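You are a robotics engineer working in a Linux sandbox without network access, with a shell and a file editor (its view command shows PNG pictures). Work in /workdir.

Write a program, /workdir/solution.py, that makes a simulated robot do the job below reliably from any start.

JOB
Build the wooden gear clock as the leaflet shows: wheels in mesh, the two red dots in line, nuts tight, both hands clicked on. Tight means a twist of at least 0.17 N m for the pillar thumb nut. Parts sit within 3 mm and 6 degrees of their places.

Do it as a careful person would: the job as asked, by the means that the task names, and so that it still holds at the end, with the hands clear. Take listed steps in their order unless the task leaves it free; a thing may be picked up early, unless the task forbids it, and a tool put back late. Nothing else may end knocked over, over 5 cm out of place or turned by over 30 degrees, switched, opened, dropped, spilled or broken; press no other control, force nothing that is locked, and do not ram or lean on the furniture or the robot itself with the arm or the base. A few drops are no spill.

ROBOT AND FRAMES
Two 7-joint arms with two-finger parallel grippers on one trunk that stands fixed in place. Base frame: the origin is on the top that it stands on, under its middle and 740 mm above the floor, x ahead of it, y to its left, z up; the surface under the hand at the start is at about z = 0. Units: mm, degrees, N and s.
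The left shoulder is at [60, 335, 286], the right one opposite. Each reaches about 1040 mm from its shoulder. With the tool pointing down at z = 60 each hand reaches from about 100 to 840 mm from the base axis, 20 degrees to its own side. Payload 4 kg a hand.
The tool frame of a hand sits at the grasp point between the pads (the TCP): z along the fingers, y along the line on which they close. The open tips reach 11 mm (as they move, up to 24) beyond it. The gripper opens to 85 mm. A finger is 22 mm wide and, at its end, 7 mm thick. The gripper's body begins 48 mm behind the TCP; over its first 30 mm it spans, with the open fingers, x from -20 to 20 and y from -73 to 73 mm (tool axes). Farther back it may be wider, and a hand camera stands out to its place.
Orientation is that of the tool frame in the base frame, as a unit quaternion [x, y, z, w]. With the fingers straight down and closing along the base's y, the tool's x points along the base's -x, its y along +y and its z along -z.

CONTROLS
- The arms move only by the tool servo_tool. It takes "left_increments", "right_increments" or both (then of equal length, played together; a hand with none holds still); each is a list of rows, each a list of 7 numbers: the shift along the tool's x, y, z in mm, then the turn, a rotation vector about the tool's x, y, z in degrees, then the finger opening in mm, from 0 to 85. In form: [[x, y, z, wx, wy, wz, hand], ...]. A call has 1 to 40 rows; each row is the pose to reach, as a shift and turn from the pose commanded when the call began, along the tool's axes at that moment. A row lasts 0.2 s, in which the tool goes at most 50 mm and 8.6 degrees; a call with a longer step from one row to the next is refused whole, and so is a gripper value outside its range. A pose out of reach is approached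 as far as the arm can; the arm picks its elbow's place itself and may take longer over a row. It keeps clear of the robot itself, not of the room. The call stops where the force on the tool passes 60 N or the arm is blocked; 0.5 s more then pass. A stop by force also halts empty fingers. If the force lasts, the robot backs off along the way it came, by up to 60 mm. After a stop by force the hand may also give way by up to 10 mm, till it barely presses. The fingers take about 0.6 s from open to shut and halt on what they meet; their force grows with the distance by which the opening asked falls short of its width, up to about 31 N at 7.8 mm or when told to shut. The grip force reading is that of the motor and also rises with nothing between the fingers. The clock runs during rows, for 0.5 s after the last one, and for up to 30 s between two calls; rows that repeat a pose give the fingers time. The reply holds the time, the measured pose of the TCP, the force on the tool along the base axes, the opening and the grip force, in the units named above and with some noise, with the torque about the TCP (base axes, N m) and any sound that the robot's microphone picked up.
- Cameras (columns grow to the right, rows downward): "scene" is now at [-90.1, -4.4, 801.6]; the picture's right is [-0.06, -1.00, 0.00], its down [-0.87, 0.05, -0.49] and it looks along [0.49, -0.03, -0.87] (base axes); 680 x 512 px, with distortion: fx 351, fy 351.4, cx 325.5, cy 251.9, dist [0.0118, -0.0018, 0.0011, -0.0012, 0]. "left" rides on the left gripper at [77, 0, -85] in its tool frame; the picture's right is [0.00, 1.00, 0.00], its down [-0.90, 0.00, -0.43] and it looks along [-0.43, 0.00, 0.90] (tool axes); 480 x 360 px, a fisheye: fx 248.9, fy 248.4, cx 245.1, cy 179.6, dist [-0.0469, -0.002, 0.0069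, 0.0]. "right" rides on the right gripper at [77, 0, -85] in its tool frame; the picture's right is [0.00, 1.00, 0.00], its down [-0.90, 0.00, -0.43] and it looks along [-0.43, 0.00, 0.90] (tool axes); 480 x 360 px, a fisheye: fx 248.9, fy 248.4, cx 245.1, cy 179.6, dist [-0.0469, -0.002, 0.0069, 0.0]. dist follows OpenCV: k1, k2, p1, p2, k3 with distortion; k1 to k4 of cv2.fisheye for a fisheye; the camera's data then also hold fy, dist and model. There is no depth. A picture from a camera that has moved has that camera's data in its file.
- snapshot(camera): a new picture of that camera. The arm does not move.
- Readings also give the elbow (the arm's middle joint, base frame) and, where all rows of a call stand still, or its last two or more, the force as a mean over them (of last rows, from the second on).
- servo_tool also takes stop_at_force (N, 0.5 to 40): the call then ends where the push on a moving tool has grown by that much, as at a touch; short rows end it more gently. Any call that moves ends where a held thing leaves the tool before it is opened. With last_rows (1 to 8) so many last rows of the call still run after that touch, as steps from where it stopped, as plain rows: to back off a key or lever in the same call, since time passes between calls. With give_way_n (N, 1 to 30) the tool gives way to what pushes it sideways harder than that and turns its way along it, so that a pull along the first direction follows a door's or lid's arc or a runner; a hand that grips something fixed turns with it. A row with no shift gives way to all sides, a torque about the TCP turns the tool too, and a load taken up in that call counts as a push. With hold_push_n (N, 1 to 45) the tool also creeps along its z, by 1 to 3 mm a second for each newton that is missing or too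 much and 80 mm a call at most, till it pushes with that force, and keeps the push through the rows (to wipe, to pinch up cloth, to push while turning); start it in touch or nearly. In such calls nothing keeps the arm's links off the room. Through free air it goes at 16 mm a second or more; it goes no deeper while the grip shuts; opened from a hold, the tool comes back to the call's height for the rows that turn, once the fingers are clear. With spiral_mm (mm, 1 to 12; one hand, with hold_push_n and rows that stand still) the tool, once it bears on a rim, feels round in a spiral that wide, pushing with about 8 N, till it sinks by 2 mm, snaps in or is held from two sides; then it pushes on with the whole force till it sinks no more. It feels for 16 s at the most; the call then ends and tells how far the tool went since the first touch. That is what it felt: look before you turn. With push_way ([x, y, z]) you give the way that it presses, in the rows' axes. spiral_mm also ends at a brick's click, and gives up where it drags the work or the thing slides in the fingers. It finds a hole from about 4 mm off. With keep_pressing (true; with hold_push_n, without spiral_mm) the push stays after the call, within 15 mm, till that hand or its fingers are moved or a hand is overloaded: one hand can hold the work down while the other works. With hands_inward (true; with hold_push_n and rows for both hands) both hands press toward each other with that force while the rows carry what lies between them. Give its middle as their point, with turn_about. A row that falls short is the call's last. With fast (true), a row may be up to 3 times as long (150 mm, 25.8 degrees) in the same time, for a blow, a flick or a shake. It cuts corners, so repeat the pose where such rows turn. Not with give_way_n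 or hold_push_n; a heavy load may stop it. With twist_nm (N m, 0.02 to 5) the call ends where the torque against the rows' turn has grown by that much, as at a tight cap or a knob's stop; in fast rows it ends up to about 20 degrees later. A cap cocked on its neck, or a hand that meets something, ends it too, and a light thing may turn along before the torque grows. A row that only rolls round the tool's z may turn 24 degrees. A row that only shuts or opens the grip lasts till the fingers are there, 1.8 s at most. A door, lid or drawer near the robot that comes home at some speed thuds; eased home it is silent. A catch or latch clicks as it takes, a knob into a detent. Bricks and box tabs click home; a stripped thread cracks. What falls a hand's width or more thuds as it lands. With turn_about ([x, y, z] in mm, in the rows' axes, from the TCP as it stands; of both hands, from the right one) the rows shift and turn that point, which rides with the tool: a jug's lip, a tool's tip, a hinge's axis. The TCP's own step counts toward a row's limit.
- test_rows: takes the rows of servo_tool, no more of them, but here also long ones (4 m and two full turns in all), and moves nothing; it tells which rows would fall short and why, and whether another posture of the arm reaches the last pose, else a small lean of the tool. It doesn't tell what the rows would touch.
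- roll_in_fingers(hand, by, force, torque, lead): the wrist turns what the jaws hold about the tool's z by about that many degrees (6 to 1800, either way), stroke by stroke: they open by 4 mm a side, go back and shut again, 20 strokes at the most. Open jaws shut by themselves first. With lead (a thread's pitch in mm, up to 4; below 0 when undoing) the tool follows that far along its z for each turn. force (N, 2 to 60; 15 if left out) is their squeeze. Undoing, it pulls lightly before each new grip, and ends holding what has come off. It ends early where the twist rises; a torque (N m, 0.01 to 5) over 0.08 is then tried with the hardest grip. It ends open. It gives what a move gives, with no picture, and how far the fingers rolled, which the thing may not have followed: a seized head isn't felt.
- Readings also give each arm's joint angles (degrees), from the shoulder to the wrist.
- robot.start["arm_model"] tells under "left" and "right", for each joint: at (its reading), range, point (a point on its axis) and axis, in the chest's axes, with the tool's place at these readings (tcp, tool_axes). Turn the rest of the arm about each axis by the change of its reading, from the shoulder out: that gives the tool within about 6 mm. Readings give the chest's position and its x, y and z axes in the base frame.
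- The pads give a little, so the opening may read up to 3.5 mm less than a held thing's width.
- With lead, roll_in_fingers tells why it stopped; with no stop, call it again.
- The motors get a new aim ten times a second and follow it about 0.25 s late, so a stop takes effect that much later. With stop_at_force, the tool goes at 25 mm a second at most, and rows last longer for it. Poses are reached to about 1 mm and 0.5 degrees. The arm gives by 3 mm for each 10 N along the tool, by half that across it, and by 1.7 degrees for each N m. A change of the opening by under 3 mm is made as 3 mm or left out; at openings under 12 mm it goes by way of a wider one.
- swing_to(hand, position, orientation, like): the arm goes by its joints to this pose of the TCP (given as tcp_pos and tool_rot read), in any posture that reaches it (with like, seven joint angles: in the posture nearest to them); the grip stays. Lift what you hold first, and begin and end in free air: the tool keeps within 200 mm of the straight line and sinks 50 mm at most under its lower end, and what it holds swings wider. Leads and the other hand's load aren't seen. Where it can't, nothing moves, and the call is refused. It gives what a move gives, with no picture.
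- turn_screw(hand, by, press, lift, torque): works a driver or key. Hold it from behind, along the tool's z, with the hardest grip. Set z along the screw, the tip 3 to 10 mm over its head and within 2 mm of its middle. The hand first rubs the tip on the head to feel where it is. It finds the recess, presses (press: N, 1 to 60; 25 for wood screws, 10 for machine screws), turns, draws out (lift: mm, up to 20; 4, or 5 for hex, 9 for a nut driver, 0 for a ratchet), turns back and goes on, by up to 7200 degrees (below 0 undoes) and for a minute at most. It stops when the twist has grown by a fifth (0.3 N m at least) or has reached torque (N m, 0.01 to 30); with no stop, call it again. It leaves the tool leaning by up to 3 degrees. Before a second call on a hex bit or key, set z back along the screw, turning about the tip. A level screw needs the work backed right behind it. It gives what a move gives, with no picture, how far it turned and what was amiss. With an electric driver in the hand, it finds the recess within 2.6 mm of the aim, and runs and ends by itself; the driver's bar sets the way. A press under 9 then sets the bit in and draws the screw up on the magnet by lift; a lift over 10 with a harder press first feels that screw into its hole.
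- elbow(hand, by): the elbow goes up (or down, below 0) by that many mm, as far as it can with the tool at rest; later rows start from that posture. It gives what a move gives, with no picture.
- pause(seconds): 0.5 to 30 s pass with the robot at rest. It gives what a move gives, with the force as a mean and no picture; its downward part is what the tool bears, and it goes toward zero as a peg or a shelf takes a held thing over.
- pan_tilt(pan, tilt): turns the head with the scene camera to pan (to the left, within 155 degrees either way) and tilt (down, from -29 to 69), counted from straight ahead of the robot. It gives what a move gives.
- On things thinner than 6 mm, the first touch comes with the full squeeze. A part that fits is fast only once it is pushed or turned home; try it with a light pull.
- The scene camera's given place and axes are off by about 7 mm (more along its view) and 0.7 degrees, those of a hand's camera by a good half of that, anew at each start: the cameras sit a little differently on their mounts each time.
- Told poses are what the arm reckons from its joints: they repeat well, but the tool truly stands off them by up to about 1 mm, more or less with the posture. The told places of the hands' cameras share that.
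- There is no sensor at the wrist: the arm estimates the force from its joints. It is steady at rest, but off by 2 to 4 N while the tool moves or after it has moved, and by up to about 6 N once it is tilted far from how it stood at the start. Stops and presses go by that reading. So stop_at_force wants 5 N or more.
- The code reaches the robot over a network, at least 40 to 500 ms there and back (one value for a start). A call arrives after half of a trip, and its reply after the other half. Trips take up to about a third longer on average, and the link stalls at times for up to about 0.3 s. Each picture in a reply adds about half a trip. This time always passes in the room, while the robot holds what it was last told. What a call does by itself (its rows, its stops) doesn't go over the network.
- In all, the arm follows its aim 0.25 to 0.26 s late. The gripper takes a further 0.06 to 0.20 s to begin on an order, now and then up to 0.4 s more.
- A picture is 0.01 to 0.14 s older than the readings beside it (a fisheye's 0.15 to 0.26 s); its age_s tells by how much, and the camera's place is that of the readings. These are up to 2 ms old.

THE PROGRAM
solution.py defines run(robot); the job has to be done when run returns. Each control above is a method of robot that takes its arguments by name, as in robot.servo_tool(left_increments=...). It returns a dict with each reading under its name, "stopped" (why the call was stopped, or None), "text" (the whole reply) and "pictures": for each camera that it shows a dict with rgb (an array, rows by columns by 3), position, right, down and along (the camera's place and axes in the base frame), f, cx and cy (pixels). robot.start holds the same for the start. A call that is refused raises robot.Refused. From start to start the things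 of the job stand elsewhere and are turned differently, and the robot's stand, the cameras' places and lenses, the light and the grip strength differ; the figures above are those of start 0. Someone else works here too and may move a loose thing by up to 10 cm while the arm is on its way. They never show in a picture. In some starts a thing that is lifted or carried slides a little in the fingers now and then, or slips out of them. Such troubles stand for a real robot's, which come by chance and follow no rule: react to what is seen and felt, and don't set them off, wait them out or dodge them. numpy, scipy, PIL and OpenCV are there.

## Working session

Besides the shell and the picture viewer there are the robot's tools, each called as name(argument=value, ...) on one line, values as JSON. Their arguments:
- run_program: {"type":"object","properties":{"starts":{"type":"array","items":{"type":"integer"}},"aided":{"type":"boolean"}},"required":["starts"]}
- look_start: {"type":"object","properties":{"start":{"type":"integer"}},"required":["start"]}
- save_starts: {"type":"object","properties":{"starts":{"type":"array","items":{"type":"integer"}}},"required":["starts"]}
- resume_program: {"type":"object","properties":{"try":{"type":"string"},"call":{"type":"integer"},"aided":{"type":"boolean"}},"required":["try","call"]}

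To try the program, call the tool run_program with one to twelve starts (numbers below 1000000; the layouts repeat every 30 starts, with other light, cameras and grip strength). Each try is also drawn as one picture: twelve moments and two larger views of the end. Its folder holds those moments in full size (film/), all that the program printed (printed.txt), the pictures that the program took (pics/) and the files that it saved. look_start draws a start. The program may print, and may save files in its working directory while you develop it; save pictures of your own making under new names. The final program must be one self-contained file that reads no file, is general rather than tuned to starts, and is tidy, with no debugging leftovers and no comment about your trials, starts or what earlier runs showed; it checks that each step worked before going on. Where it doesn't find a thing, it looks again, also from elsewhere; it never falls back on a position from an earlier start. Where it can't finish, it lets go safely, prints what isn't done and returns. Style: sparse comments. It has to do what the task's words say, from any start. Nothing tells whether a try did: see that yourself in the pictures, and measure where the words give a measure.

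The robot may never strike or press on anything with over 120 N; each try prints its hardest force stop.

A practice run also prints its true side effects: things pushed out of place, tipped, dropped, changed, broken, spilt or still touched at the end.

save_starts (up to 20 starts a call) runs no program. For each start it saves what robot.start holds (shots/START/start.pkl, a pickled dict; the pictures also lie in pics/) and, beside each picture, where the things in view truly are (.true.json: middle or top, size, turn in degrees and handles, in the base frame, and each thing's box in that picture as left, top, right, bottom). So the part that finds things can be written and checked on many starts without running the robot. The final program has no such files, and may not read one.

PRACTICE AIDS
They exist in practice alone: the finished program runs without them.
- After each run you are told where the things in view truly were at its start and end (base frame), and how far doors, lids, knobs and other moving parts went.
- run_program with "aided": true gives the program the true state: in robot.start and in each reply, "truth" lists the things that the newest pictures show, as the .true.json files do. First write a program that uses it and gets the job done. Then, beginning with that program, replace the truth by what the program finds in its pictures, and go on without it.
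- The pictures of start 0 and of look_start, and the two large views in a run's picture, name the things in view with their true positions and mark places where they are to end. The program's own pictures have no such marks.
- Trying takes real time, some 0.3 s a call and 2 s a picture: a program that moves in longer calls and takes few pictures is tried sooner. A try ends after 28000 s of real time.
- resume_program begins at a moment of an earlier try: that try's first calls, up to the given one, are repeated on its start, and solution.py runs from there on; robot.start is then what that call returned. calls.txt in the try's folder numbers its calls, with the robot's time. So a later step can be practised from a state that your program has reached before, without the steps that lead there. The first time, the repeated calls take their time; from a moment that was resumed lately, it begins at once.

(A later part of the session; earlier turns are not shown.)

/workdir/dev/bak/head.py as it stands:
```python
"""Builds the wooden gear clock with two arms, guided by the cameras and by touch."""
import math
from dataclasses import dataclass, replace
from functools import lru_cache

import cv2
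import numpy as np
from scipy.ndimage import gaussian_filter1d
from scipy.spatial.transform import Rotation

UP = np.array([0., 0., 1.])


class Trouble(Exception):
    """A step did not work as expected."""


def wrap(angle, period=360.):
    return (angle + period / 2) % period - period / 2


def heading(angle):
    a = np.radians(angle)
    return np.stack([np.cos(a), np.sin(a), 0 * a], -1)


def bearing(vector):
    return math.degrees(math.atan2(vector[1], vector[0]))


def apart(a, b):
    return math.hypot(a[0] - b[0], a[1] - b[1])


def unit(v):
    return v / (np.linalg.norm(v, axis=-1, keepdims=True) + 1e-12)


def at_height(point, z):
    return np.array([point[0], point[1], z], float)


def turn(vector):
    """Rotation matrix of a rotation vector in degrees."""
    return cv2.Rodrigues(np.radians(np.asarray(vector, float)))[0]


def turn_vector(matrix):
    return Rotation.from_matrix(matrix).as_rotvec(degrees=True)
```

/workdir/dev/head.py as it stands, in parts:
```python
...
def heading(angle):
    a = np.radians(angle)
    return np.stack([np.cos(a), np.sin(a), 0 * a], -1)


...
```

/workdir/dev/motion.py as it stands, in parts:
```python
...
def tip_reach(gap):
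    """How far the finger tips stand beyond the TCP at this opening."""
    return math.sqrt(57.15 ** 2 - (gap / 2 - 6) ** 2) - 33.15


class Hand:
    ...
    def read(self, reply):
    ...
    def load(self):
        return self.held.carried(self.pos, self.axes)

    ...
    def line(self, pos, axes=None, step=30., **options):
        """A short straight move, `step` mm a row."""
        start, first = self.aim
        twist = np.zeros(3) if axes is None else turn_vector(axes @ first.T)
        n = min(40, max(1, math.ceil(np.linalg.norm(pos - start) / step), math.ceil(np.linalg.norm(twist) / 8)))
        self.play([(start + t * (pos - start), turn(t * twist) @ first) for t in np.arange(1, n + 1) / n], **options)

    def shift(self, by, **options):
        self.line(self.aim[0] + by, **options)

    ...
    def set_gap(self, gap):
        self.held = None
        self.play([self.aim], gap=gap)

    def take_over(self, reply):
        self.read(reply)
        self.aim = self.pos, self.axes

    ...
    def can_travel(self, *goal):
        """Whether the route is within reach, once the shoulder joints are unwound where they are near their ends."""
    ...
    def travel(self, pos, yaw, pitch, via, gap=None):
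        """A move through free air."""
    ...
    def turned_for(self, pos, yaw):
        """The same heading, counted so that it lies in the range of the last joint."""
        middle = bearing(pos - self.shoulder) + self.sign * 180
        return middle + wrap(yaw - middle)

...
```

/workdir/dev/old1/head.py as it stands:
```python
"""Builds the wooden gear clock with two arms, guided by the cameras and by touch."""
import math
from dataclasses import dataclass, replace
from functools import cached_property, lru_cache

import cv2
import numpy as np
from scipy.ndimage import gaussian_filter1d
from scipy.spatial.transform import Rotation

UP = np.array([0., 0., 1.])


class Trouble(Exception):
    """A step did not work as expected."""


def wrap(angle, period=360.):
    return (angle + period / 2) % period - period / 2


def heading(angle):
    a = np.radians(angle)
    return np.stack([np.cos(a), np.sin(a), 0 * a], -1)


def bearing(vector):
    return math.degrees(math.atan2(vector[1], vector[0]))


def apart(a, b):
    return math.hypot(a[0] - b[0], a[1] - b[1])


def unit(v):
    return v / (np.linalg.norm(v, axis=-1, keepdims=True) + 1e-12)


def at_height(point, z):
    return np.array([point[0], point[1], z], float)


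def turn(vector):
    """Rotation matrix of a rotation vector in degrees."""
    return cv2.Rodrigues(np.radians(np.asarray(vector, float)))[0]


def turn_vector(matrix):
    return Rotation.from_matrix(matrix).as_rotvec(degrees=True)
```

```bash
cd /workdir/runs; cat 025*/log.txt | cut -c1-250
```

```text
{'name': 'walnut back plate', 'centre': [324.0, -17.0, 35.0], 'size': [224.0, 224.0, 70.0], 'yaw': -97.0, 'tilt': 0, 'foot_top_z': [0.0, 70.0]}
0.25 765.7 fingers rolled: 1.0 | strokes: 2 | stopped: the twist at the wrist ros [380.0, -88.8, 84.6] ([([325.0, -16.0, 35.0], -98.0), ([381.0, -90.0, 66.0], -99.0)], -1.0)
0.25 777.2 fingers rolled: 1.0 | strokes: 2 | stopped: the twist at the wrist ros [379.8, -89.4, 84.3] ([([332.0, -12.0, 35.0], -103.0), ([382.0, -90.0, 66.0], -103.0)], 0.0)
0.25 788.4 fingers rolled: 1.0 | strokes: 2 | stopped: the twist at the wrist ros [379.7, -89.5, 84.3] ([([336.0, -10.0, 35.0], -106.0), ([381.0, -90.0, 66.0], -103.0)], 3.0)
0.32 800.5 fingers rolled: 8.0 | strokes: 2 | stopped: the twist at the wrist ros [378.9, -89.8, 84.3] ([([339.0, -8.0, 35.0], -109.0), ([380.0, -91.0, 66.0], -117.0)], -8.0)
0.32 823.5 fingers rolled: 71.0 | strokes: 3 | stopped: the twist at the wrist ro [376.3, -87.9, 84.9] ([([359.0, 2.0, 35.0], -123.0), ([379.0, -89.0, 66.0], -134.0)], -11.0)
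0.4 854.6 fingers rolled: 152.0 | strokes: 3 | stopped: the grip shut on nothing [373.4, -82.7, 84.3] ([([426.0, -16.0, 35.0], 174.0), ([355.0, -74.0, 66.0], 163.0)], -11.0)
0.4 857.1 fingers rolled: 0.0 | strokes: 0 | stopped: the jaws are shut, and hol [373.3, -82.8, 84.3] ([([426.0, -16.0, 35.0], 174.0), ([355.0, -74.0, 66.0], 163.0)], -11.0)
0.5 859.5 fingers rolled: 0.0 | strokes: 0 | stopped: the jaws are shut, and hol [373.4, -82.8, 84.2] ([([426.0, -16.0, 35.0], 174.0), ([355.0, -74.0, 66.0], 163.0)], -11.0)
```

```bash
cd /workdir/dev; cat > x1.py <<'EOF'
import numpy as np
from scipy.spatial.transform import Rotation as R
def T(robot):
    o=robot.snapshot(camera='right')
    L=[t for t in o['truth'] if 'plate' in t['name'] or ('nut' in t['name'] and t['centre'][2]>50)]
    return L[0]['centre'][:2],L[0]['yaw'],L[1]['centre'],L[1]['foot_top_z'], L[1]['yaw']-L[0]['yaw']
def run(robot):
    f=open('log.txt','w')
    def P(*a): print(*a,file=f,flush=True)
    def S(o): return [l for l in o['text'].splitlines() if l.startswith(('heard','stopped'))]
    def go(a,n,gap=0):
        o=robot.servo_tool(right_increments=[[0,0,0,0,0,a*(i+1)/n,gap] for i in range(n)])
        P(a,'J7',o['right_joint angles'][6],o['right_wrist_torque'],o['right_ft_force'],o['right_finger_gap'],o['right_grasp_force'],T(robot),S(o))
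    go(-45,2,32); go(0,3)
    for k in range(16): go(8,4)
    P('back')
    for k in range(10): go(-8,4)
    go(0,2,32)
    for tq in (.3,):
        o=robot.roll_in_fingers(hand='right',by=180,force=15,torque=tq,lead=1.)
        P(tq,o['time'],o['text'][o['text'].index('fingers rolled'):].replace('\n',' | ')[:70],o['right_tcp_pos'],T(robot))
EOF
cp x1.py ../solution.py
```

```text
(no output)
```

resume_program(try="024_start61", call=449, aided=true)

```text
start 61: the program ran to its end; ended at 816 s after 60 calls; force stops 0; side effects: none; picture: runs/026_start61/film.png
truly, at the start (base frame, mm): walnut back plate middle [319.0, -16.0, 35.0], turned -95.0 degrees; brass arbor pin middle [245.0, 248.0, 30.0], turned -62.0 degrees; cannon pinion middle [389.0, 191.0, 44.0], turned -98.0 degrees; minute wheel middle [294.0, 317.0, 30.0], turned -98.0 degrees; hour wheel middle [415.0, 299.0, 38.0], turned -98.0 degrees; chapter ring middle [403.0, -275.0, 23.0], turned -90.0 degrees; ring pillar middle [248.0, -175.0, 27.0], turned -90.0 degrees; ring pillar middle [248.0, -255.0, 27.0], turned -90.0 degrees; ring pillar middle [248.0, -335.0, 27.0], turned -90.0 degrees; pillar thumb nut middle [248.0, -215.0, 21.0], turned -90.0 degrees; pillar thumb nut middle [248.0, -295.0, 21.0], turned -90.0 degrees; pillar thumb nut middle [221.0, -409.0, 10.0], turned 176.0 degrees; short black pointer middle [388.0, -249.0, 23.0], turned -90.0 degrees; long black pointer middle [404.0, -301.0, 23.0], turned -90.0 degrees; chapter ring board middle [363.0, -275.0, 12.0], turned -90.0 degrees; gear clock leaflet middle [626.0, 5.0, 133.0], turned -88.0 degrees
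truly, at the end (base frame, mm): walnut back plate middle [344.0, -8.0, 35.0], turned -113.0 degrees; cannon pinion middle [344.0, -7.0, 59.0], turned -100.0 degrees; minute wheel middle [321.0, 48.0, 43.0], turned -113.0 degrees; hour wheel middle [345.0, -7.0, 60.0], turned -124.0 degrees; chapter ring middle [344.0, -7.0, 58.0], turned -112.0 degrees; ring pillar middle [401.0, 66.0, 43.0], turned -108.0 degrees; ring pillar middle [380.0, -93.0, 43.0], turned -120.0 degrees; ring pillar middle [253.0, 5.0, 43.0], turned -37.0 degrees; pillar thumb nut middle [380.0, -93.0, 66.0], turned -133.0 degrees; pillar thumb nut middle [248.0, -295.0, 21.0], turned -90.0 degrees; pillar thumb nut middle [221.0, -409.0, 10.0], turned 176.0 degrees; short black pointer middle [388.0, -249.0, 23.0], turned -90.0 degrees; long black pointer middle [404.0, -301.0, 23.0], turned -90.0 degrees; chapter ring board middle [363.0, -275.0, 12.0], turned -90.0 degrees; gear clock leaflet middle [626.0, 5.0, 133.0], turned -88.0 degrees; wheel rack middle [349.0, 263.0, 13.0], turned -98.0 degrees
```

```bash
cd /workdir/runs; cat 026*/log.txt | cut -c1-250
```

```text
-45 J7 -73.3 [0.0, 0.24, 0.07] [0.5, 0.6, 0.0] 31.5 0.2 ([324.0, -17.0], -97.0, [382.0, -89.0, 66.0], [61.0, 72.0], 1.0) []
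0 J7 -73.3 [-0.09, 0.27, -0.16] [-0.5, -1.8, 2.8] 20.3 30.7 ([324.0, -17.0], -97.0, [382.0, -90.0, 66.0], [61.0, 72.0], 1.0) []
8 J7 -78.7 [0.25, 0.21, 0.24] [-1.6, -1.5, 1.4] 21.3 31.2 ([324.0, -17.0], -97.0, [381.0, -90.0, 66.0], [61.0, 72.0], 0.0) []
8 J7 -85.0 [0.0, 0.11, 0.02] [-0.8, -2.4, 0.5] 21.7 30.9 ([324.0, -17.0], -97.0, [381.0, -90.0, 66.0], [61.0, 72.0], -5.0) []
8 J7 -91.2 [-0.18, 0.61, -0.13] [1.2, 0.2, 0.8] 21.7 31.1 ([324.0, -17.0], -97.0, [381.0, -90.0, 66.0], [61.0, 72.0], -13.0) []
8 J7 -97.3 [0.02, -0.03, 0.09] [-0.3, -4.0, 1.6] 21.7 31.1 ([324.0, -17.0], -97.0, [381.0, -90.0, 66.0], [61.0, 72.0], -22.0) []
8 J7 -103.1 [-0.26, 0.26, 0.04] [0.5, -2.0, 1.3] 21.7 31.0 ([324.0, -17.0], -97.0, [381.0, -90.0, 66.0], [61.0, 72.0], -28.0) []
8 J7 -109.4 [-0.06, -0.07, 0.21] [-1.5, -2.6, 2.0] 21.7 30.8 ([324.0, -16.0], -97.0, [381.0, -90.0, 66.0], [61.0, 72.0], -34.0) []
8 J7 -114.9 [0.02, 0.18, 0.18] [-0.3, -1.6, 2.0] 21.7 30.7 ([325.0, -16.0], -97.0, [381.0, -89.0, 66.0], [61.0, 72.0], -40.0) []
8 J7 -121.1 [0.09, 0.56, -0.04] [0.8, -0.6, 0.2] 22.0 30.8 ([324.0, -16.0], -97.0, [381.0, -90.0, 66.0], [61.0, 72.0], -45.0) []
8 J7 -127.7 [0.02, 0.13, -0.13] [-1.8, -0.3, 0.7] 22.0 30.7 ([324.0, -16.0], -97.0, [381.0, -90.0, 66.0], [61.0, 72.0], -46.0) []
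8 J7 -133.2 [-0.09, 0.24, 0.03] [-2.0, -1.8, 2.9] 21.7 31.1 ([324.0, -17.0], -98.0, [381.0, -90.0, 66.0], [61.0, 72.0], -47.0) []
8 J7 -139.8 [-0.03, 0.32, -0.12] [0.4, -1.4, -0.3] 21.3 31.1 ([324.0, -17.0], -98.0, [381.0, -90.0, 66.0], [61.0, 72.0], -48.0) []
8 J7 -145.6 [-0.08, 0.24, -0.1] [0.4, 0.1, 1.7] 20.3 30.7 ([324.0, -17.0], -98.0, [380.0, -90.0, 66.0], [61.0, 72.0], -48.0) []
8 J7 -152.6 [0.09, 0.13, -0.03] [0.3, -0.3, 0.0] 20.3 30.5 ([324.0, -17.0], -98.0, [380.0, -90.0, 66.0], [61.0, 72.0], -56.0) []
8 J7 -159.1 [0.13, 0.07, -0.08] [0.6, -1.6, 3.0] 20.3 31.1 ([324.0, -17.0], -98.0, [380.0, -90.0, 66.0], [61.0, 72.0], -64.0) []
8 J7 -160.9 [0.08, 0.42, 0.25] [-0.8, -3.4, 1.7] 21.3 31.2 ([324.0, -16.0], -98.0, [379.0, -90.0, 66.0], [61.0, 72.0], -65.0) []
8 J7 -161.4 [-0.15, -0.02, 0.02] [0.5, -0.2, 0.8] 21.7 31.1 ([324.0, -16.0], -99.0, [378.0, -90.0, 66.0], [61.0, 72.0], -64.0) []
back
-8 J7 -155.7 [0.09, -0.08, -0.07] [-1.5, -0.3, -0.7] 21.3 31.0 ([324.0, -16.0], -99.0, [378.0, -90.0, 66.0], [61.0, 72.0], -64.0) []
-8 J7 -149.2 [-0.05, 0.11, -0.23] [0.7, 3.7, 2.4] 20.3 31.1 ([324.0, -16.0], -99.0, [378.0, -91.0, 66.0], [61.0, 72.0], -63.0) []
-8 J7 -143.0 [0.16, 0.12, -0.02] [-3.0, 1.9, 0.6] 20.3 30.6 ([324.0, -17.0], -99.0, [378.0, -92.0, 66.0], [61.0, 72.0], -56.0) []
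-8 J7 -136.7 [0.37, 0.15, -0.17] [-1.4, 1.9, 1.4] 20.3 30.5 ([324.0, -17.0], -99.0, [379.0, -92.0, 66.0], [61.0, 72.0], -48.0) []
-8 J7 -130.4 [-0.13, 0.26, -0.1] [0.8, 2.6, 0.6] 20.6 30.7 ([325.0, -19.0], -99.0, [379.0, -93.0, 66.0], [61.0, 72.0], -43.0) []
-8 J7 -124.8 [-0.04, 0.14, -0.37] [0.4, 1.0, 2.6] 20.6 30.3 ([325.0, -19.0], -99.0, [379.0, -93.0, 66.0], [61.0, 72.0], -39.0) []
-8 J7 -118.3 [-0.02, -0.1, -0.16] [-1.0, -0.3, 1.1] 21.7 30.6 ([325.0, -19.0], -98.0, [381.0, -93.0, 66.0], [61.0, 72.0], -36.0) []
-8 J7 -112.7 [0.36, 0.37, -0.4] [-1.0, -2.5, 1.3] 21.7 31.0 ([325.0, -19.0], -98.0, [381.0, -92.0, 66.0], [61.0, 72.0], -31.0) []
-8 J7 -106.0 [0.1, 0.14, -0.13] [-0.2, -0.9, 0.9] 21.7 31.0 ([325.0, -19.0], -98.0, [381.0, -92.0, 66.0], [61.0, 72.0], -23.0) []
-8 J7 -99.7 [0.06, 0.11, -0.21] [-0.2, 1.0, 1.8] 21.7 30.9 ([326.0, -19.0], -97.0, [382.0, -92.0, 66.0], [61.0, 72.0], -18.0) []
0 J7 -99.7 [-0.03, 0.13, -0.15] [0.4, 0.2, 1.9] 31.5 0.0 ([326.0, -19.0], -97.0, [382.0, -92.0, 66.0], [61.0, 72.0], -18.0) []
0.3 816.1 fingers rolled: 21.0 | strokes: 2 | stopped: the twist at the wrist ro [379.9, -87.2, 84.4] ([344.0, -8.0], -113.0, [380.0, -93.0, 66.0], [61.0, 72.0], -20.0)
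```

```bash
cd /workdir/dev; cat > x2.py <<'EOF'

def log(*a): pass
def tag_picture(p): pass
def run(robot):
    f=open('log.txt','w')
    def P(*a): print(*a,file=f,flush=True)
    def T():
        o=robot.snapshot(camera='right')
        L=[t for t in o['truth'] if 'plate' in t['name'] or ('nut' in t['name'] and t['centre'][2]>50)]
        return L[0]['centre'][:2],L[0]['yaw'],[t['yaw']-L[0]['yaw'] for t in L[1:]]
    def go(a,n,gap):
        return robot.servo_tool(right_increments=[[0,0,0,0,0,a*(i+1)/n,gap] for i in range(n)])
    def series(tag,a,n,gap,count):
        r=[go(a,n,gap) for _ in range(count)]
        tz=[o['right_wrist_torque'][2] for o in r]
        P(tag,a,'mean %.3f'%np.mean(tz[2:]),tz,'fz %.1f'%np.mean([o['right_ft_force'][2] for o in r]),r[-1]['right_finger_gap'],T())
    for _ in range(2):
        series('free',-3,2,32,15); series('free',3,2,32,15)
    go(-45,2,32); go(0,3,0); P('closed',T())
    for k in range(3):
        o=go(24,1,0); P('fast 24',o['right_wrist_torque'],o['right_finger_gap'],T())
    o=go(0,2,32)
    st=pickle.loads(base64.b64decode(ARM)); robot.start.update(arm_model=st); robot.start.setdefault('stopped',None)
    h=Hand(robot,'right'); h.take_over(o); h.opening=36; h.shift(UP*50)
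    c,yaw,_=T(); a=yaw+90+255; pos=np.array([*c,52+tip_reach(25)])+heading(a)*92.35
    y=h.turned_for(pos,a+90); P(pos,y,h.can_travel(pos,y,0,130))
    if not h.can_travel(pos,y,0,130): y=h.turned_for(pos,a-90)
    h.travel(pos+UP*30,y,0,130,gap=36); h.line(pos,step=4); h.set_gap(0); P('ring',h.gap,T())
    for _ in range(2):
        series('ring',-1.5,2,0,14); series('ring',1.5,2,0,14)
    go(0,2,36)
EOF
python3 - <<'EOF'
import pickle,base64
st=pickle.load(open('/workdir/shots/1/start.pkl','rb'))
src='\n'.join(open(f'/workdir/dev/{m}.py').read() for m in('head','shapes','vision','motion'))
open('/workdir/solution.py','w').write(src+'\nimport pickle,base64\nARM=%r\n'%base64.b64encode(pickle.dumps(st['arm_model']))+open('/workdir/dev/x2.py').read())
EOF
```

```text
(no output)
```

resume_program(try="024_start61", call=449, aided=true)

```text
start 61: the program ran to its end; ended at 899 s after 143 calls; force stops 0; side effects: none; picture: runs/027_start61/film.png
truly, at the start (base frame, mm): walnut back plate middle [319.0, -16.0, 35.0], turned -95.0 degrees; brass arbor pin middle [245.0, 248.0, 30.0], turned -62.0 degrees; cannon pinion middle [389.0, 191.0, 44.0], turned -98.0 degrees; minute wheel middle [294.0, 317.0, 30.0], turned -98.0 degrees; hour wheel middle [415.0, 299.0, 38.0], turned -98.0 degrees; chapter ring middle [403.0, -275.0, 23.0], turned -90.0 degrees; ring pillar middle [248.0, -175.0, 27.0], turned -90.0 degrees; ring pillar middle [248.0, -255.0, 27.0], turned -90.0 degrees; ring pillar middle [248.0, -335.0, 27.0], turned -90.0 degrees; pillar thumb nut middle [248.0, -215.0, 21.0], turned -90.0 degrees; pillar thumb nut middle [248.0, -295.0, 21.0], turned -90.0 degrees; pillar thumb nut middle [221.0, -409.0, 10.0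], turned 176.0 degrees; short black pointer middle [388.0, -249.0, 23.0], turned -90.0 degrees; long black pointer middle [404.0, -301.0, 23.0], turned -90.0 degrees; chapter ring board middle [363.0, -275.0, 12.0], turned -90.0 degrees; gear clock leaflet middle [626.0, 5.0, 133.0], turned -88.0 degrees
truly, at the end (base frame, mm): walnut back plate middle [323.0, -16.0, 35.0], turned -98.0 degrees; brass arbor pin middle [287.0, 33.0, 41.0], turned -64.0 degrees; cannon pinion middle [324.0, -15.0, 59.0], turned -86.0 degrees; minute wheel middle [287.0, 33.0, 43.0], turned -98.0 degrees; hour wheel middle [324.0, -15.0, 60.0], turned -109.0 degrees; chapter ring middle [324.0, -15.0, 58.0], turned -98.0 degrees; ring pillar middle [359.0, 70.0, 43.0], turned -92.0 degrees; pillar thumb nut middle [379.0, -89.0, 66.0], turned -117.0 degrees; pillar thumb nut middle [248.0, -295.0, 21.0], turned -90.0 degrees; pillar thumb nut middle [221.0, -409.0, 10.0], turned 176.0 degrees; short black pointer middle [388.0, -249.0, 23.0], turned -90.0 degrees; long black pointer middle [404.0, -301.0, 23.0], turned -90.0 degrees; chapter ring board middle [363.0, -275.0, 12.0], turned -90.0 degrees; gear clock leaflet middle [626.0, 5.0, 133.0], turned -88.0 degrees; wheel rack middle [349.0, 263.0, 13.0], turned -98.0 degrees; green cloth middle [232.0, 629.0, 17.0], its own corners [[191.0, 744.0, 1.0], [220.0, 652.0, 1.0], [348.0, 533.0, 1.0], [167.0, 592.0, 1.0]], 25% lying open
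```

```bash
cd /workdir/runs; cat 027*/log.txt | cut -c1-250
```

```text
free -3 mean -0.098 [-0.02, -0.16, -0.1, 0.06, -0.08, -0.23, -0.09, -0.07, 0.01, -0.18, -0.14, -0.22, -0.04, -0.08, -0.11] fz 0.7 31.5 ([324.0, -17.0], -97.0, [1.0])
free 3 mean -0.142 [-0.14, -0.16, -0.25, -0.1, -0.12, -0.1, -0.06, -0.16, -0.11, -0.29, -0.01, -0.12, -0.26, -0.16, -0.11] fz 0.9 31.5 ([324.0, -17.0], -97.0, [1.0])
free -3 mean -0.116 [-0.14, -0.13, -0.21, -0.02, -0.28, -0.12, -0.14, -0.15, -0.02, -0.16, -0.04, -0.08, -0.01, -0.08, -0.2] fz 1.2 31.5 ([324.0, -17.0], -97.0, [1.0])
free 3 mean -0.122 [-0.02, -0.09, -0.12, -0.06, -0.16, -0.23, -0.19, -0.15, -0.05, -0.16, -0.11, -0.18, -0.03, -0.09, -0.05] fz 1.1 31.5 ([324.0, -17.0], -97.0, [1.0])
closed ([324.0, -17.0], -97.0, [1.0])
fast 24 [-0.15, 0.41, 0.0] 21.3 ([324.0, -17.0], -97.0, [-15.0])
fast 24 [0.09, 0.15, -0.06] 22.0 ([324.0, -17.0], -97.0, [-20.0])
fast 24 [0.16, 0.3, 0.19] 20.6 ([325.0, -16.0], -98.0, [-20.0])
[ 288.91598028 -101.00862322   75.62915551] -23.0 False
ring 25.9 ([325.0, -16.0], -98.0, [-20.0])
ring -1.5 mean -0.497 [-0.21, -0.55, -0.62, -0.51, -0.5, -0.43, -0.46, -0.35, -0.56, -0.47, -0.54, -0.53, -0.54, -0.45] fz 1.3 25.9 ([299.0, -9.0], -81.0, [-19.0])
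ring 1.5 mean 0.287 [0.04, 0.25, 0.38, 0.26, 0.05, 0.3, 0.18, 0.22, 0.24, 0.35, 0.4, 0.36, 0.25, 0.46] fz 1.0 25.9 ([323.0, -15.0], -97.0, [-20.0])
ring -1.5 mean -0.478 [-0.04, -0.14, -0.42, -0.39, -0.61, -0.64, -0.62, -0.38, -0.41, -0.51, -0.4, -0.48, -0.54, -0.34] fz 1.1 25.9 ([300.0, -9.0], -82.0, [-18.0])
ring 1.5 mean 0.239 [-0.05, 0.12, 0.25, 0.35, 0.44, 0.46, 0.06, 0.14, 0.22, 0.16, 0.11, 0.25, 0.31, 0.12] fz 1.1 25.9 ([323.0, -15.0], -98.0, [-19.0])
```

```bash
cd /workdir/dev; wc -l *.py | tail -40; ls ../ ; ls ../runs | tail -30
```

```text
    13 e6.py
     9 e7.py
    14 e8.py
     9 e9.py
     4 ed.py
    48 geo.py
   109 grips.py
    57 head.py
    25 lint.py
    22 mk.py
   225 motion.py
    58 off.py
    24 pp.py
   228 shapes.py
    12 sheet.py
     7 shown.py
    12 sm.py
    15 t1.py
    20 t10.py
    16 t11.py
    11 t12.py
    16 t13.py
    29 t14.py
    15 t15.py
    18 t16.py
    22 t2.py
    28 t3.py
    15 t4.py
    34 t5.py
    15 t6.py
    34 t7.py
    16 t8.py
    13 t9.py
   631 task.py
   525 task_v1.py
    62 tl.py
   352 vision.py
    21 x1.py
    31 x2.py
  3272 total
dev
layouts.txt
pics
runs
shots
solution.py
start0
v
015_start1
015_start15
015_start20
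015_start25
015_start4
015_start5
016_start13
016_start24
017_start30
017_start34
018_start31
018_start33
018_start35
018_start40
018_start50
018_start60
019_start35
020_start35
021_start35
022_start33
022_start40
022_start45
022_start53
022_start61
022_start80
023_start61
024_start61
025_start61
026_start61
027_start61
```

```bash
cd /workdir/dev; cat head.py shapes.py
```

```text
"""Builds the wooden gear clock with two arms, guided by the cameras and by touch."""
import math
from contextlib import suppress
from dataclasses import dataclass, replace
from functools import cached_property, lru_cache
from itertools import product

import cv2
import numpy as np
from scipy.ndimage import gaussian_filter1d
from scipy.spatial.transform import Rotation

UP = np.array([0., 0., 1.])


class Trouble(Exception):
    """A step did not work as expected."""


class OutOfReach(Trouble):
    """The arm has no way to the pose that is needed."""


def wrap(angle, period=360.):
    return (angle + period / 2) % period - period / 2


def heading(angle):
    a = np.radians(angle)
    return np.stack([np.cos(a), np.sin(a), 0 * a], -1)


def bearing(vector):
    return math.degrees(math.atan2(vector[1], vector[0]))


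def apart(a, b):
    return math.hypot(a[0] - b[0], a[1] - b[1])


def unit(v):
    return v / (np.linalg.norm(v, axis=-1, keepdims=True) + 1e-12)


def at_height(point, z):
    return np.array([point[0], point[1], z], float)


def turn(vector):
    """Rotation matrix of a rotation vector in degrees."""
    return cv2.Rodrigues(np.radians(np.asarray(vector, float)))[0]


def turn_vector(matrix):
    return Rotation.from_matrix(matrix).as_rotvec(degrees=True)




# ---------------------------------------------------------------- the parts

def circle(radius, z, centre=(0., 0.)):
    """Points on an edge, each with the stretch of edge that it stands for."""
    n = int(np.clip(radius * 4, 16, 160))
    angles = np.arange(n) * 360 / n
    return np.hstack([heading(angles) * radius + [*centre, z], heading(angles + 90) * 2 * np.pi * radius / n])


def segment(a, b):
    a, b = np.array(a, float), np.array(b, float)
    n = max(2, round(np.linalg.norm(b - a) / 1.5))
    return np.hstack([a + np.outer((np.arange(n) + .5) / n, b - a), np.tile((b - a) / n, (n, 1))])


@dataclass(frozen=True)
class Drum:
    radius: float
    low: float
    high: float
    bore: float = 0.
    centre: tuple = (0., 0.)
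    smooth: bool = True


@dataclass(eq=False)
class Shape:
    """A part as drums about upright axes, with its foot at z = 0 and any pointer or dot along x."""
    name: str
    drums: list
    rims: list          # (radius, z) of the round edges about its axis
    marks: list = ()    # the edges that show how it is turned
    period: float = 0.  # the turn after which the marks repeat
    skin: list = ()     # (material, radius, z) of bands on its surface
    floors: tuple = ()  # heights at which it may rest
    grip: tuple = ()    # the width between the pads and the lowest that the finger tips may go
    tint: tuple = ()    # for a part that may lie on its side: weights of log red, green and blue that make it stand out
    dot: tuple = ()     # the middle of its red dot

    def __post_init__(self):
        self.edges = np.vstack([circle(*rim) for rim in self.rims] + list(self.marks))
        self.radius = max(d.radius for d in self.drums)
        self.height = max(d.high for d in self.drums)
        self.lying_tilt = 90 if len(self.drums) == 1 else 101


@dataclass(eq=False)
class Part:
    shape: Shape
    pos: np.ndarray
    axes: np.ndarray
    score: float = 0.

    @property
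    def spin(self):
        return bearing(self.axes[:, 0])

    @property
    def tilt(self):
        return math.degrees(math.acos(np.clip(self.axes[2, 2], -1, 1)))

    @property
    def stands(self):
        return self.tilt < 40

    @property
    def middle(self):
        return self.point([0, 0, self.shape.height / 2])

    @property
    def bottom(self):
        lean = math.sin(math.radians(self.tilt))
        return min(self.point(UP * z)[2] - d.radius * lean for d in self.shape.drums for z in (d.low, d.high))

    def point(self, local):
        return self.pos + np.asarray(local, float) @ self.axes.T

    def moved(self, shift, twist=(0, 0, 0)):
        """Shifted, and turned about its middle."""
        spin = turn(twist)
        return replace(self, pos=self.middle + shift + spin @ (self.pos - self.middle), axes=spin @ self.axes)

    def within(self, pos, axes):
        """The part as seen from the frame at `pos` with these axes."""
        return replace(self, pos=(self.pos - pos) @ axes, axes=axes.T @ self.axes)

    def carried(self, pos, axes):
        """The reverse of `within`."""
        return replace(self, pos=pos + axes @ self.pos, axes=axes @ self.axes)

    def distance(self, points):
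        """How far the points are from the part's drums; below 0 inside."""
        local = (np.atleast_2d(points) - self.pos) @ self.axes
        gaps = []
        for drum in self.shape.drums:
            radial = np.hypot(*(local[:, :2] - drum.centre).T)
            across = np.maximum(radial - drum.radius, drum.bore - radial if drum.bore else -np.inf)
            gaps.append(np.maximum(across, np.maximum(drum.low - local[:, 2], local[:, 2] - drum.high)))
        return np.min(gaps, axis=0)

    def holds(self, point):
        return self.distance(point)[0] < 2

    def hides(self, points, eye):
        points, eye = (points - self.pos) @ self.axes, (eye - self.pos) @ self.axes
        way = eye - points
        way[:, 2] += 1e-9
        hidden = np.zeros(len(points), bool)
        for drum in self.shape.drums:
            ends = np.sort((np.array([drum.low + .1, drum.high - .1]) - points[:, 2:]) / way[:, 2:], axis=1).clip(0, 1)
            off = points[:, :2] - drum.centre
            closest = np.clip(-(off * way[:, :2]).sum(1) / ((way[:, :2] ** 2).sum(1) + 1e-9), *ends.T)
            radii = np.linalg.norm(off[:, None] + np.c_[ends, closest][..., None] * way[:, None, :2], axis=2)
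            hidden |= (ends[:, 1] > ends[:, 0]) & (radii.min(1) < drum.radius - .1) & (radii.max(1) > drum.bore + .1)
        return hidden

    def outline(self, eye):
        """The edges and the flanks of the drums as seen from `eye`."""
        pieces, local = [self.shape.edges], (eye - self.pos) @ self.axes
        for drum in self.shape.drums:
            away = apart(local, drum.centre)
            if drum.smooth and drum.high - drum.low > 4 and away > drum.radius * 1.2:
                for side in (-1, 1):
                    angle = bearing(local[:2] - drum.centre) + side * math.degrees(math.acos(drum.radius / away))
                    flank = heading(angle)[:2] * drum.radius + drum.centre
                    pieces.append(segment([*flank, drum.low], [*flank, drum.high]))
        edges = np.vstack(pieces)
        return self.point(edges[:, :3]), edges[:, 3:] @ self.axes.T


def upright(shape, pos, spin=0.):
    return Part(shape, np.array(pos, float), turn([0, 0, spin]))


def core(part):
    return replace(part, shape=replace(part.shape, marks=())) if part.shape.marks else part


def spokes(count, inner, outer, width, z, end_width=None):
    """Both sides of evenly spread teeth, spokes or pointers."""
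    ends = np.array([[inner, width / 2, z], [outer, (end_width or width) / 2, z]])
    return [segment(*(ends * [1, side, 1]) @ turn([0, 0, k * 360 / count]).T)
            for k in range(count) for side in (-1, 1)]


# Ranges of log(red / green), log(green / blue) and log brightness against the picture's median.
BRASS = (-.15, .3), (.34, 2), (-2, 2)
COPPER = (.25, .7), (.05, .45), (-2, 1)
MAPLE = (-.1, .13), (.07, .32), (-.4, 2)
WALNUT = (.08, .5), (0, .3), (-2, 1)
BLACK = (-.08, .08), (-.1, .13), (-3, -.1)
YELLOW, RED = (.2, .8, -1), (1, -.9, -.1)

PLATE_TOP, RING_TOP = 31., 61.
DOT = heading(0.) * 66
HOLE = heading(135.) * 60
STUDS = [heading(angle) * 92.5 for angle in (-45., 75., -165.)]

PLATE = Shape('back plate',
              [Drum(112, 15, 31, smooth=False), Drum(9, 31, 32.5), Drum(4.65, 32.5, 67)]
              + [Drum(3, 31, 69, centre=tuple(stud[:2])) for stud in STUDS],
              [(112, 31), (9, 32.5), (4.65, 32.5), (4.65, 67)],
              marks=[circle(5, 31, DOT[:2]), circle(5, 31, HOLE[:2])]
              + [circle(*rim, stud[:2]) for stud in STUDS for rim in ((3, 31), (2.6, 69.3))],
              period=360, skin=[(WALNUT, 72, 31.1), (WALNUT, 109, 31.1)], floors=(0,), dot=(DOT[0], 0, 31.1))
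CANNON = Shape('cannon pinion', [Drum(17.5, 0, 8.5, smooth=False), Drum(7.7, 8.5, 45), Drum(7, 45, 52)],
               [(4.4, 52), (7, 52)], marks=spokes(10, 12, 16, 3.8, 8.5), period=36,
               skin=[(COPPER, 10, 8.6), (COPPER, 7.8, 22), (COPPER, 7.8, 38)],
               floors=(0, 12, 18, 31), grip=(15.4, 24), tint=RED)
PIN = Shape('arbor pin', [Drum(4.65, .4, 8), Drum(9, 8, 9.8), Drum(4.65, 9.8, 35.4)],
            [(4.6, 35.4), (9, 9.6), (4.65, 9.8), (4.6, .4)],
            skin=[(BRASS, 4.7, 17), (BRASS, 4.7, 29), (BRASS, 6.5, 9.9)],
            floors=(0, 13, 31), grip=(9.3, 13), tint=YELLOW)
MINUTE_WHEEL = Shape('minute wheel', [Drum(47.5, 0, 8.2, smooth=False), Drum(15, 8.2, 20.2, smooth=False)],
                     [(32.8, 8.3), (4.9, 20.3)], marks=spokes(30, 42.5, 46, 4.4, 8.3) + spokes(5, 19, 31, 9, 8.3),
                     period=72, skin=[(MAPLE, 37, 8.3), (COPPER, 7.5, 20.3)], floors=(0, 12, 20, 31), grip=(29, 10))
PINION = Shape('minute pinion', MINUTE_WHEEL.drums, [], marks=spokes(8, 9.5, 13, 3.6, 20.3), period=45)
HOUR_WHEEL = Shape('hour wheel', [Drum(50.5, 0, 8.2, smooth=False), Drum(12.35, 8.2, 29), Drum(11.25, 29, 35)],
                   [(35.8, 8.3), (18.3, 8.3), (12.35, 8.6), (12.2, 29), (11.25, 35), (8.15, 35)],
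                   marks=spokes(32, 45.5, 49, 4.4, 8.3) + spokes(4, 20, 34, 9, 8.3), period=90,
                   skin=[(MAPLE, 40, 8.3)], floors=(0, 12, 20, 31), grip=(24, 12))
PILLAR = Shape('ring pillar', [Drum(8.6, 0, 24)], [(8.6, 24), (3.4, 24), (8.6, 0), (3.4, 0)],
               skin=[(COPPER, 6, 24), (COPPER, 6, 0), (COPPER, 8.7, 12)],
               floors=(0, 13.5, 31), grip=(17.2, 7), tint=RED)
RING = Shape('chapter ring', [Drum(104.9, 0, 6, bore=79.8, smooth=False)], [(104.9, 6), (79.8, 6)],
             marks=[circle(7, 6, (92.5, 0))] + [circle(3.5, 6, s[:2]) for s in STUDS], period=360,
             skin=[(MAPLE, 84, 6)], floors=(0, 12, 20), grip=(25.1, -4), dot=(92.5, 0, 6.1))
NUT = Shape('thumb nut', [Drum(10.8, 0, 11)], [(10.85, 11), (3, 11), (10.75, 0), (3, 0)],
            skin=[(BRASS, 7, 11), (BRASS, 7, 0), (BRASS, 10.9, 5.5)],
            floors=(0, 13.5, 31, 61), grip=(21.2, 2), tint=YELLOW)
SHORT_HAND = Shape('short hand', [Drum(15.5, 0, 6)], [(15.5, 6), (11, 6), (15.5, .3)],
                   marks=spokes(1, 16, 58, 10, 6, end_width=2), period=360,
                   skin=[(BLACK, 13.2, 6)], floors=(0, 12, 20, 31, 50, 61), grip=(31, .7))
LONG_HAND = Shape('long hand', [Drum(11.5, 0, 6)], [(11.4, 6), (6.9, 6), (11.5, .3)],
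                  marks=spokes(1, 12, 85, 8, 6, end_width=2), period=360,
                  skin=[(BLACK, 9.2, 6)], floors=(0, 12, 20, 31, 50, 61), grip=(22.5, .7))
POINTERS = SHORT_HAND, LONG_HAND
PAD_EDGES = [([11, 49.45, -22], [11, 49.45, 4]), ([11, 44.27, -23], [11, 44.27, 4]),
             ([11, 45, -26.65], [11, 49, -26.65]), ([11, 44, 7.45], [11, 48, 7.45]),
             ([-8, 42.6, 10.43], [6, 42.6, 10.43]), ([-11, 42.83, -15], [-11, 42.83, 6])]
PADS = Shape('open finger pads', [Drum(0, 0, 0)], [],
             [segment(*np.multiply(ends, [1, side, 1])) for ends in PAD_EDGES for side in (1, -1)])


def joined(parts):
    """The plate with the parts that sit on it, given in its frame, as one shape."""
    drums, marks = list(PLATE.drums), list(PLATE.marks)
    for part in parts:
        x, y, z = part.pos
        drums += [replace(d, low=d.low + z, high=d.high + z, centre=(x, y)) for d in part.shape.drums]
        edges = (part if part.shape is RING else core(part)).shape.edges
        marks.append(np.hstack([part.point(edges[:, :3]), edges[:, 3:] @ part.axes.T]))
    return replace(PLATE, drums=drums, marks=marks)


def around(shape, centre):
    """The shape with only those edges that lie near the upright line through `centre`."""
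    near = np.hypot(*(shape.edges[:, :2] - centre[:2]).T) < 12.4
    drums = [replace(d, smooth=d.smooth and d.radius < 12.4 and apart(d.centre, centre) < 1) for d in shape.drums]
    return replace(shape, drums=drums, rims=[], marks=[shape.edges[near]])


def either_way_up(part):
    """The part, and its mirror image where both of its ends are alike."""
    twins = [part, part.moved(0, part.axes[:, 0] * 180)] if part.shape in (PILLAR, NUT) else [part]
    return [twin for twin in twins if twin.tilt < 150]
```

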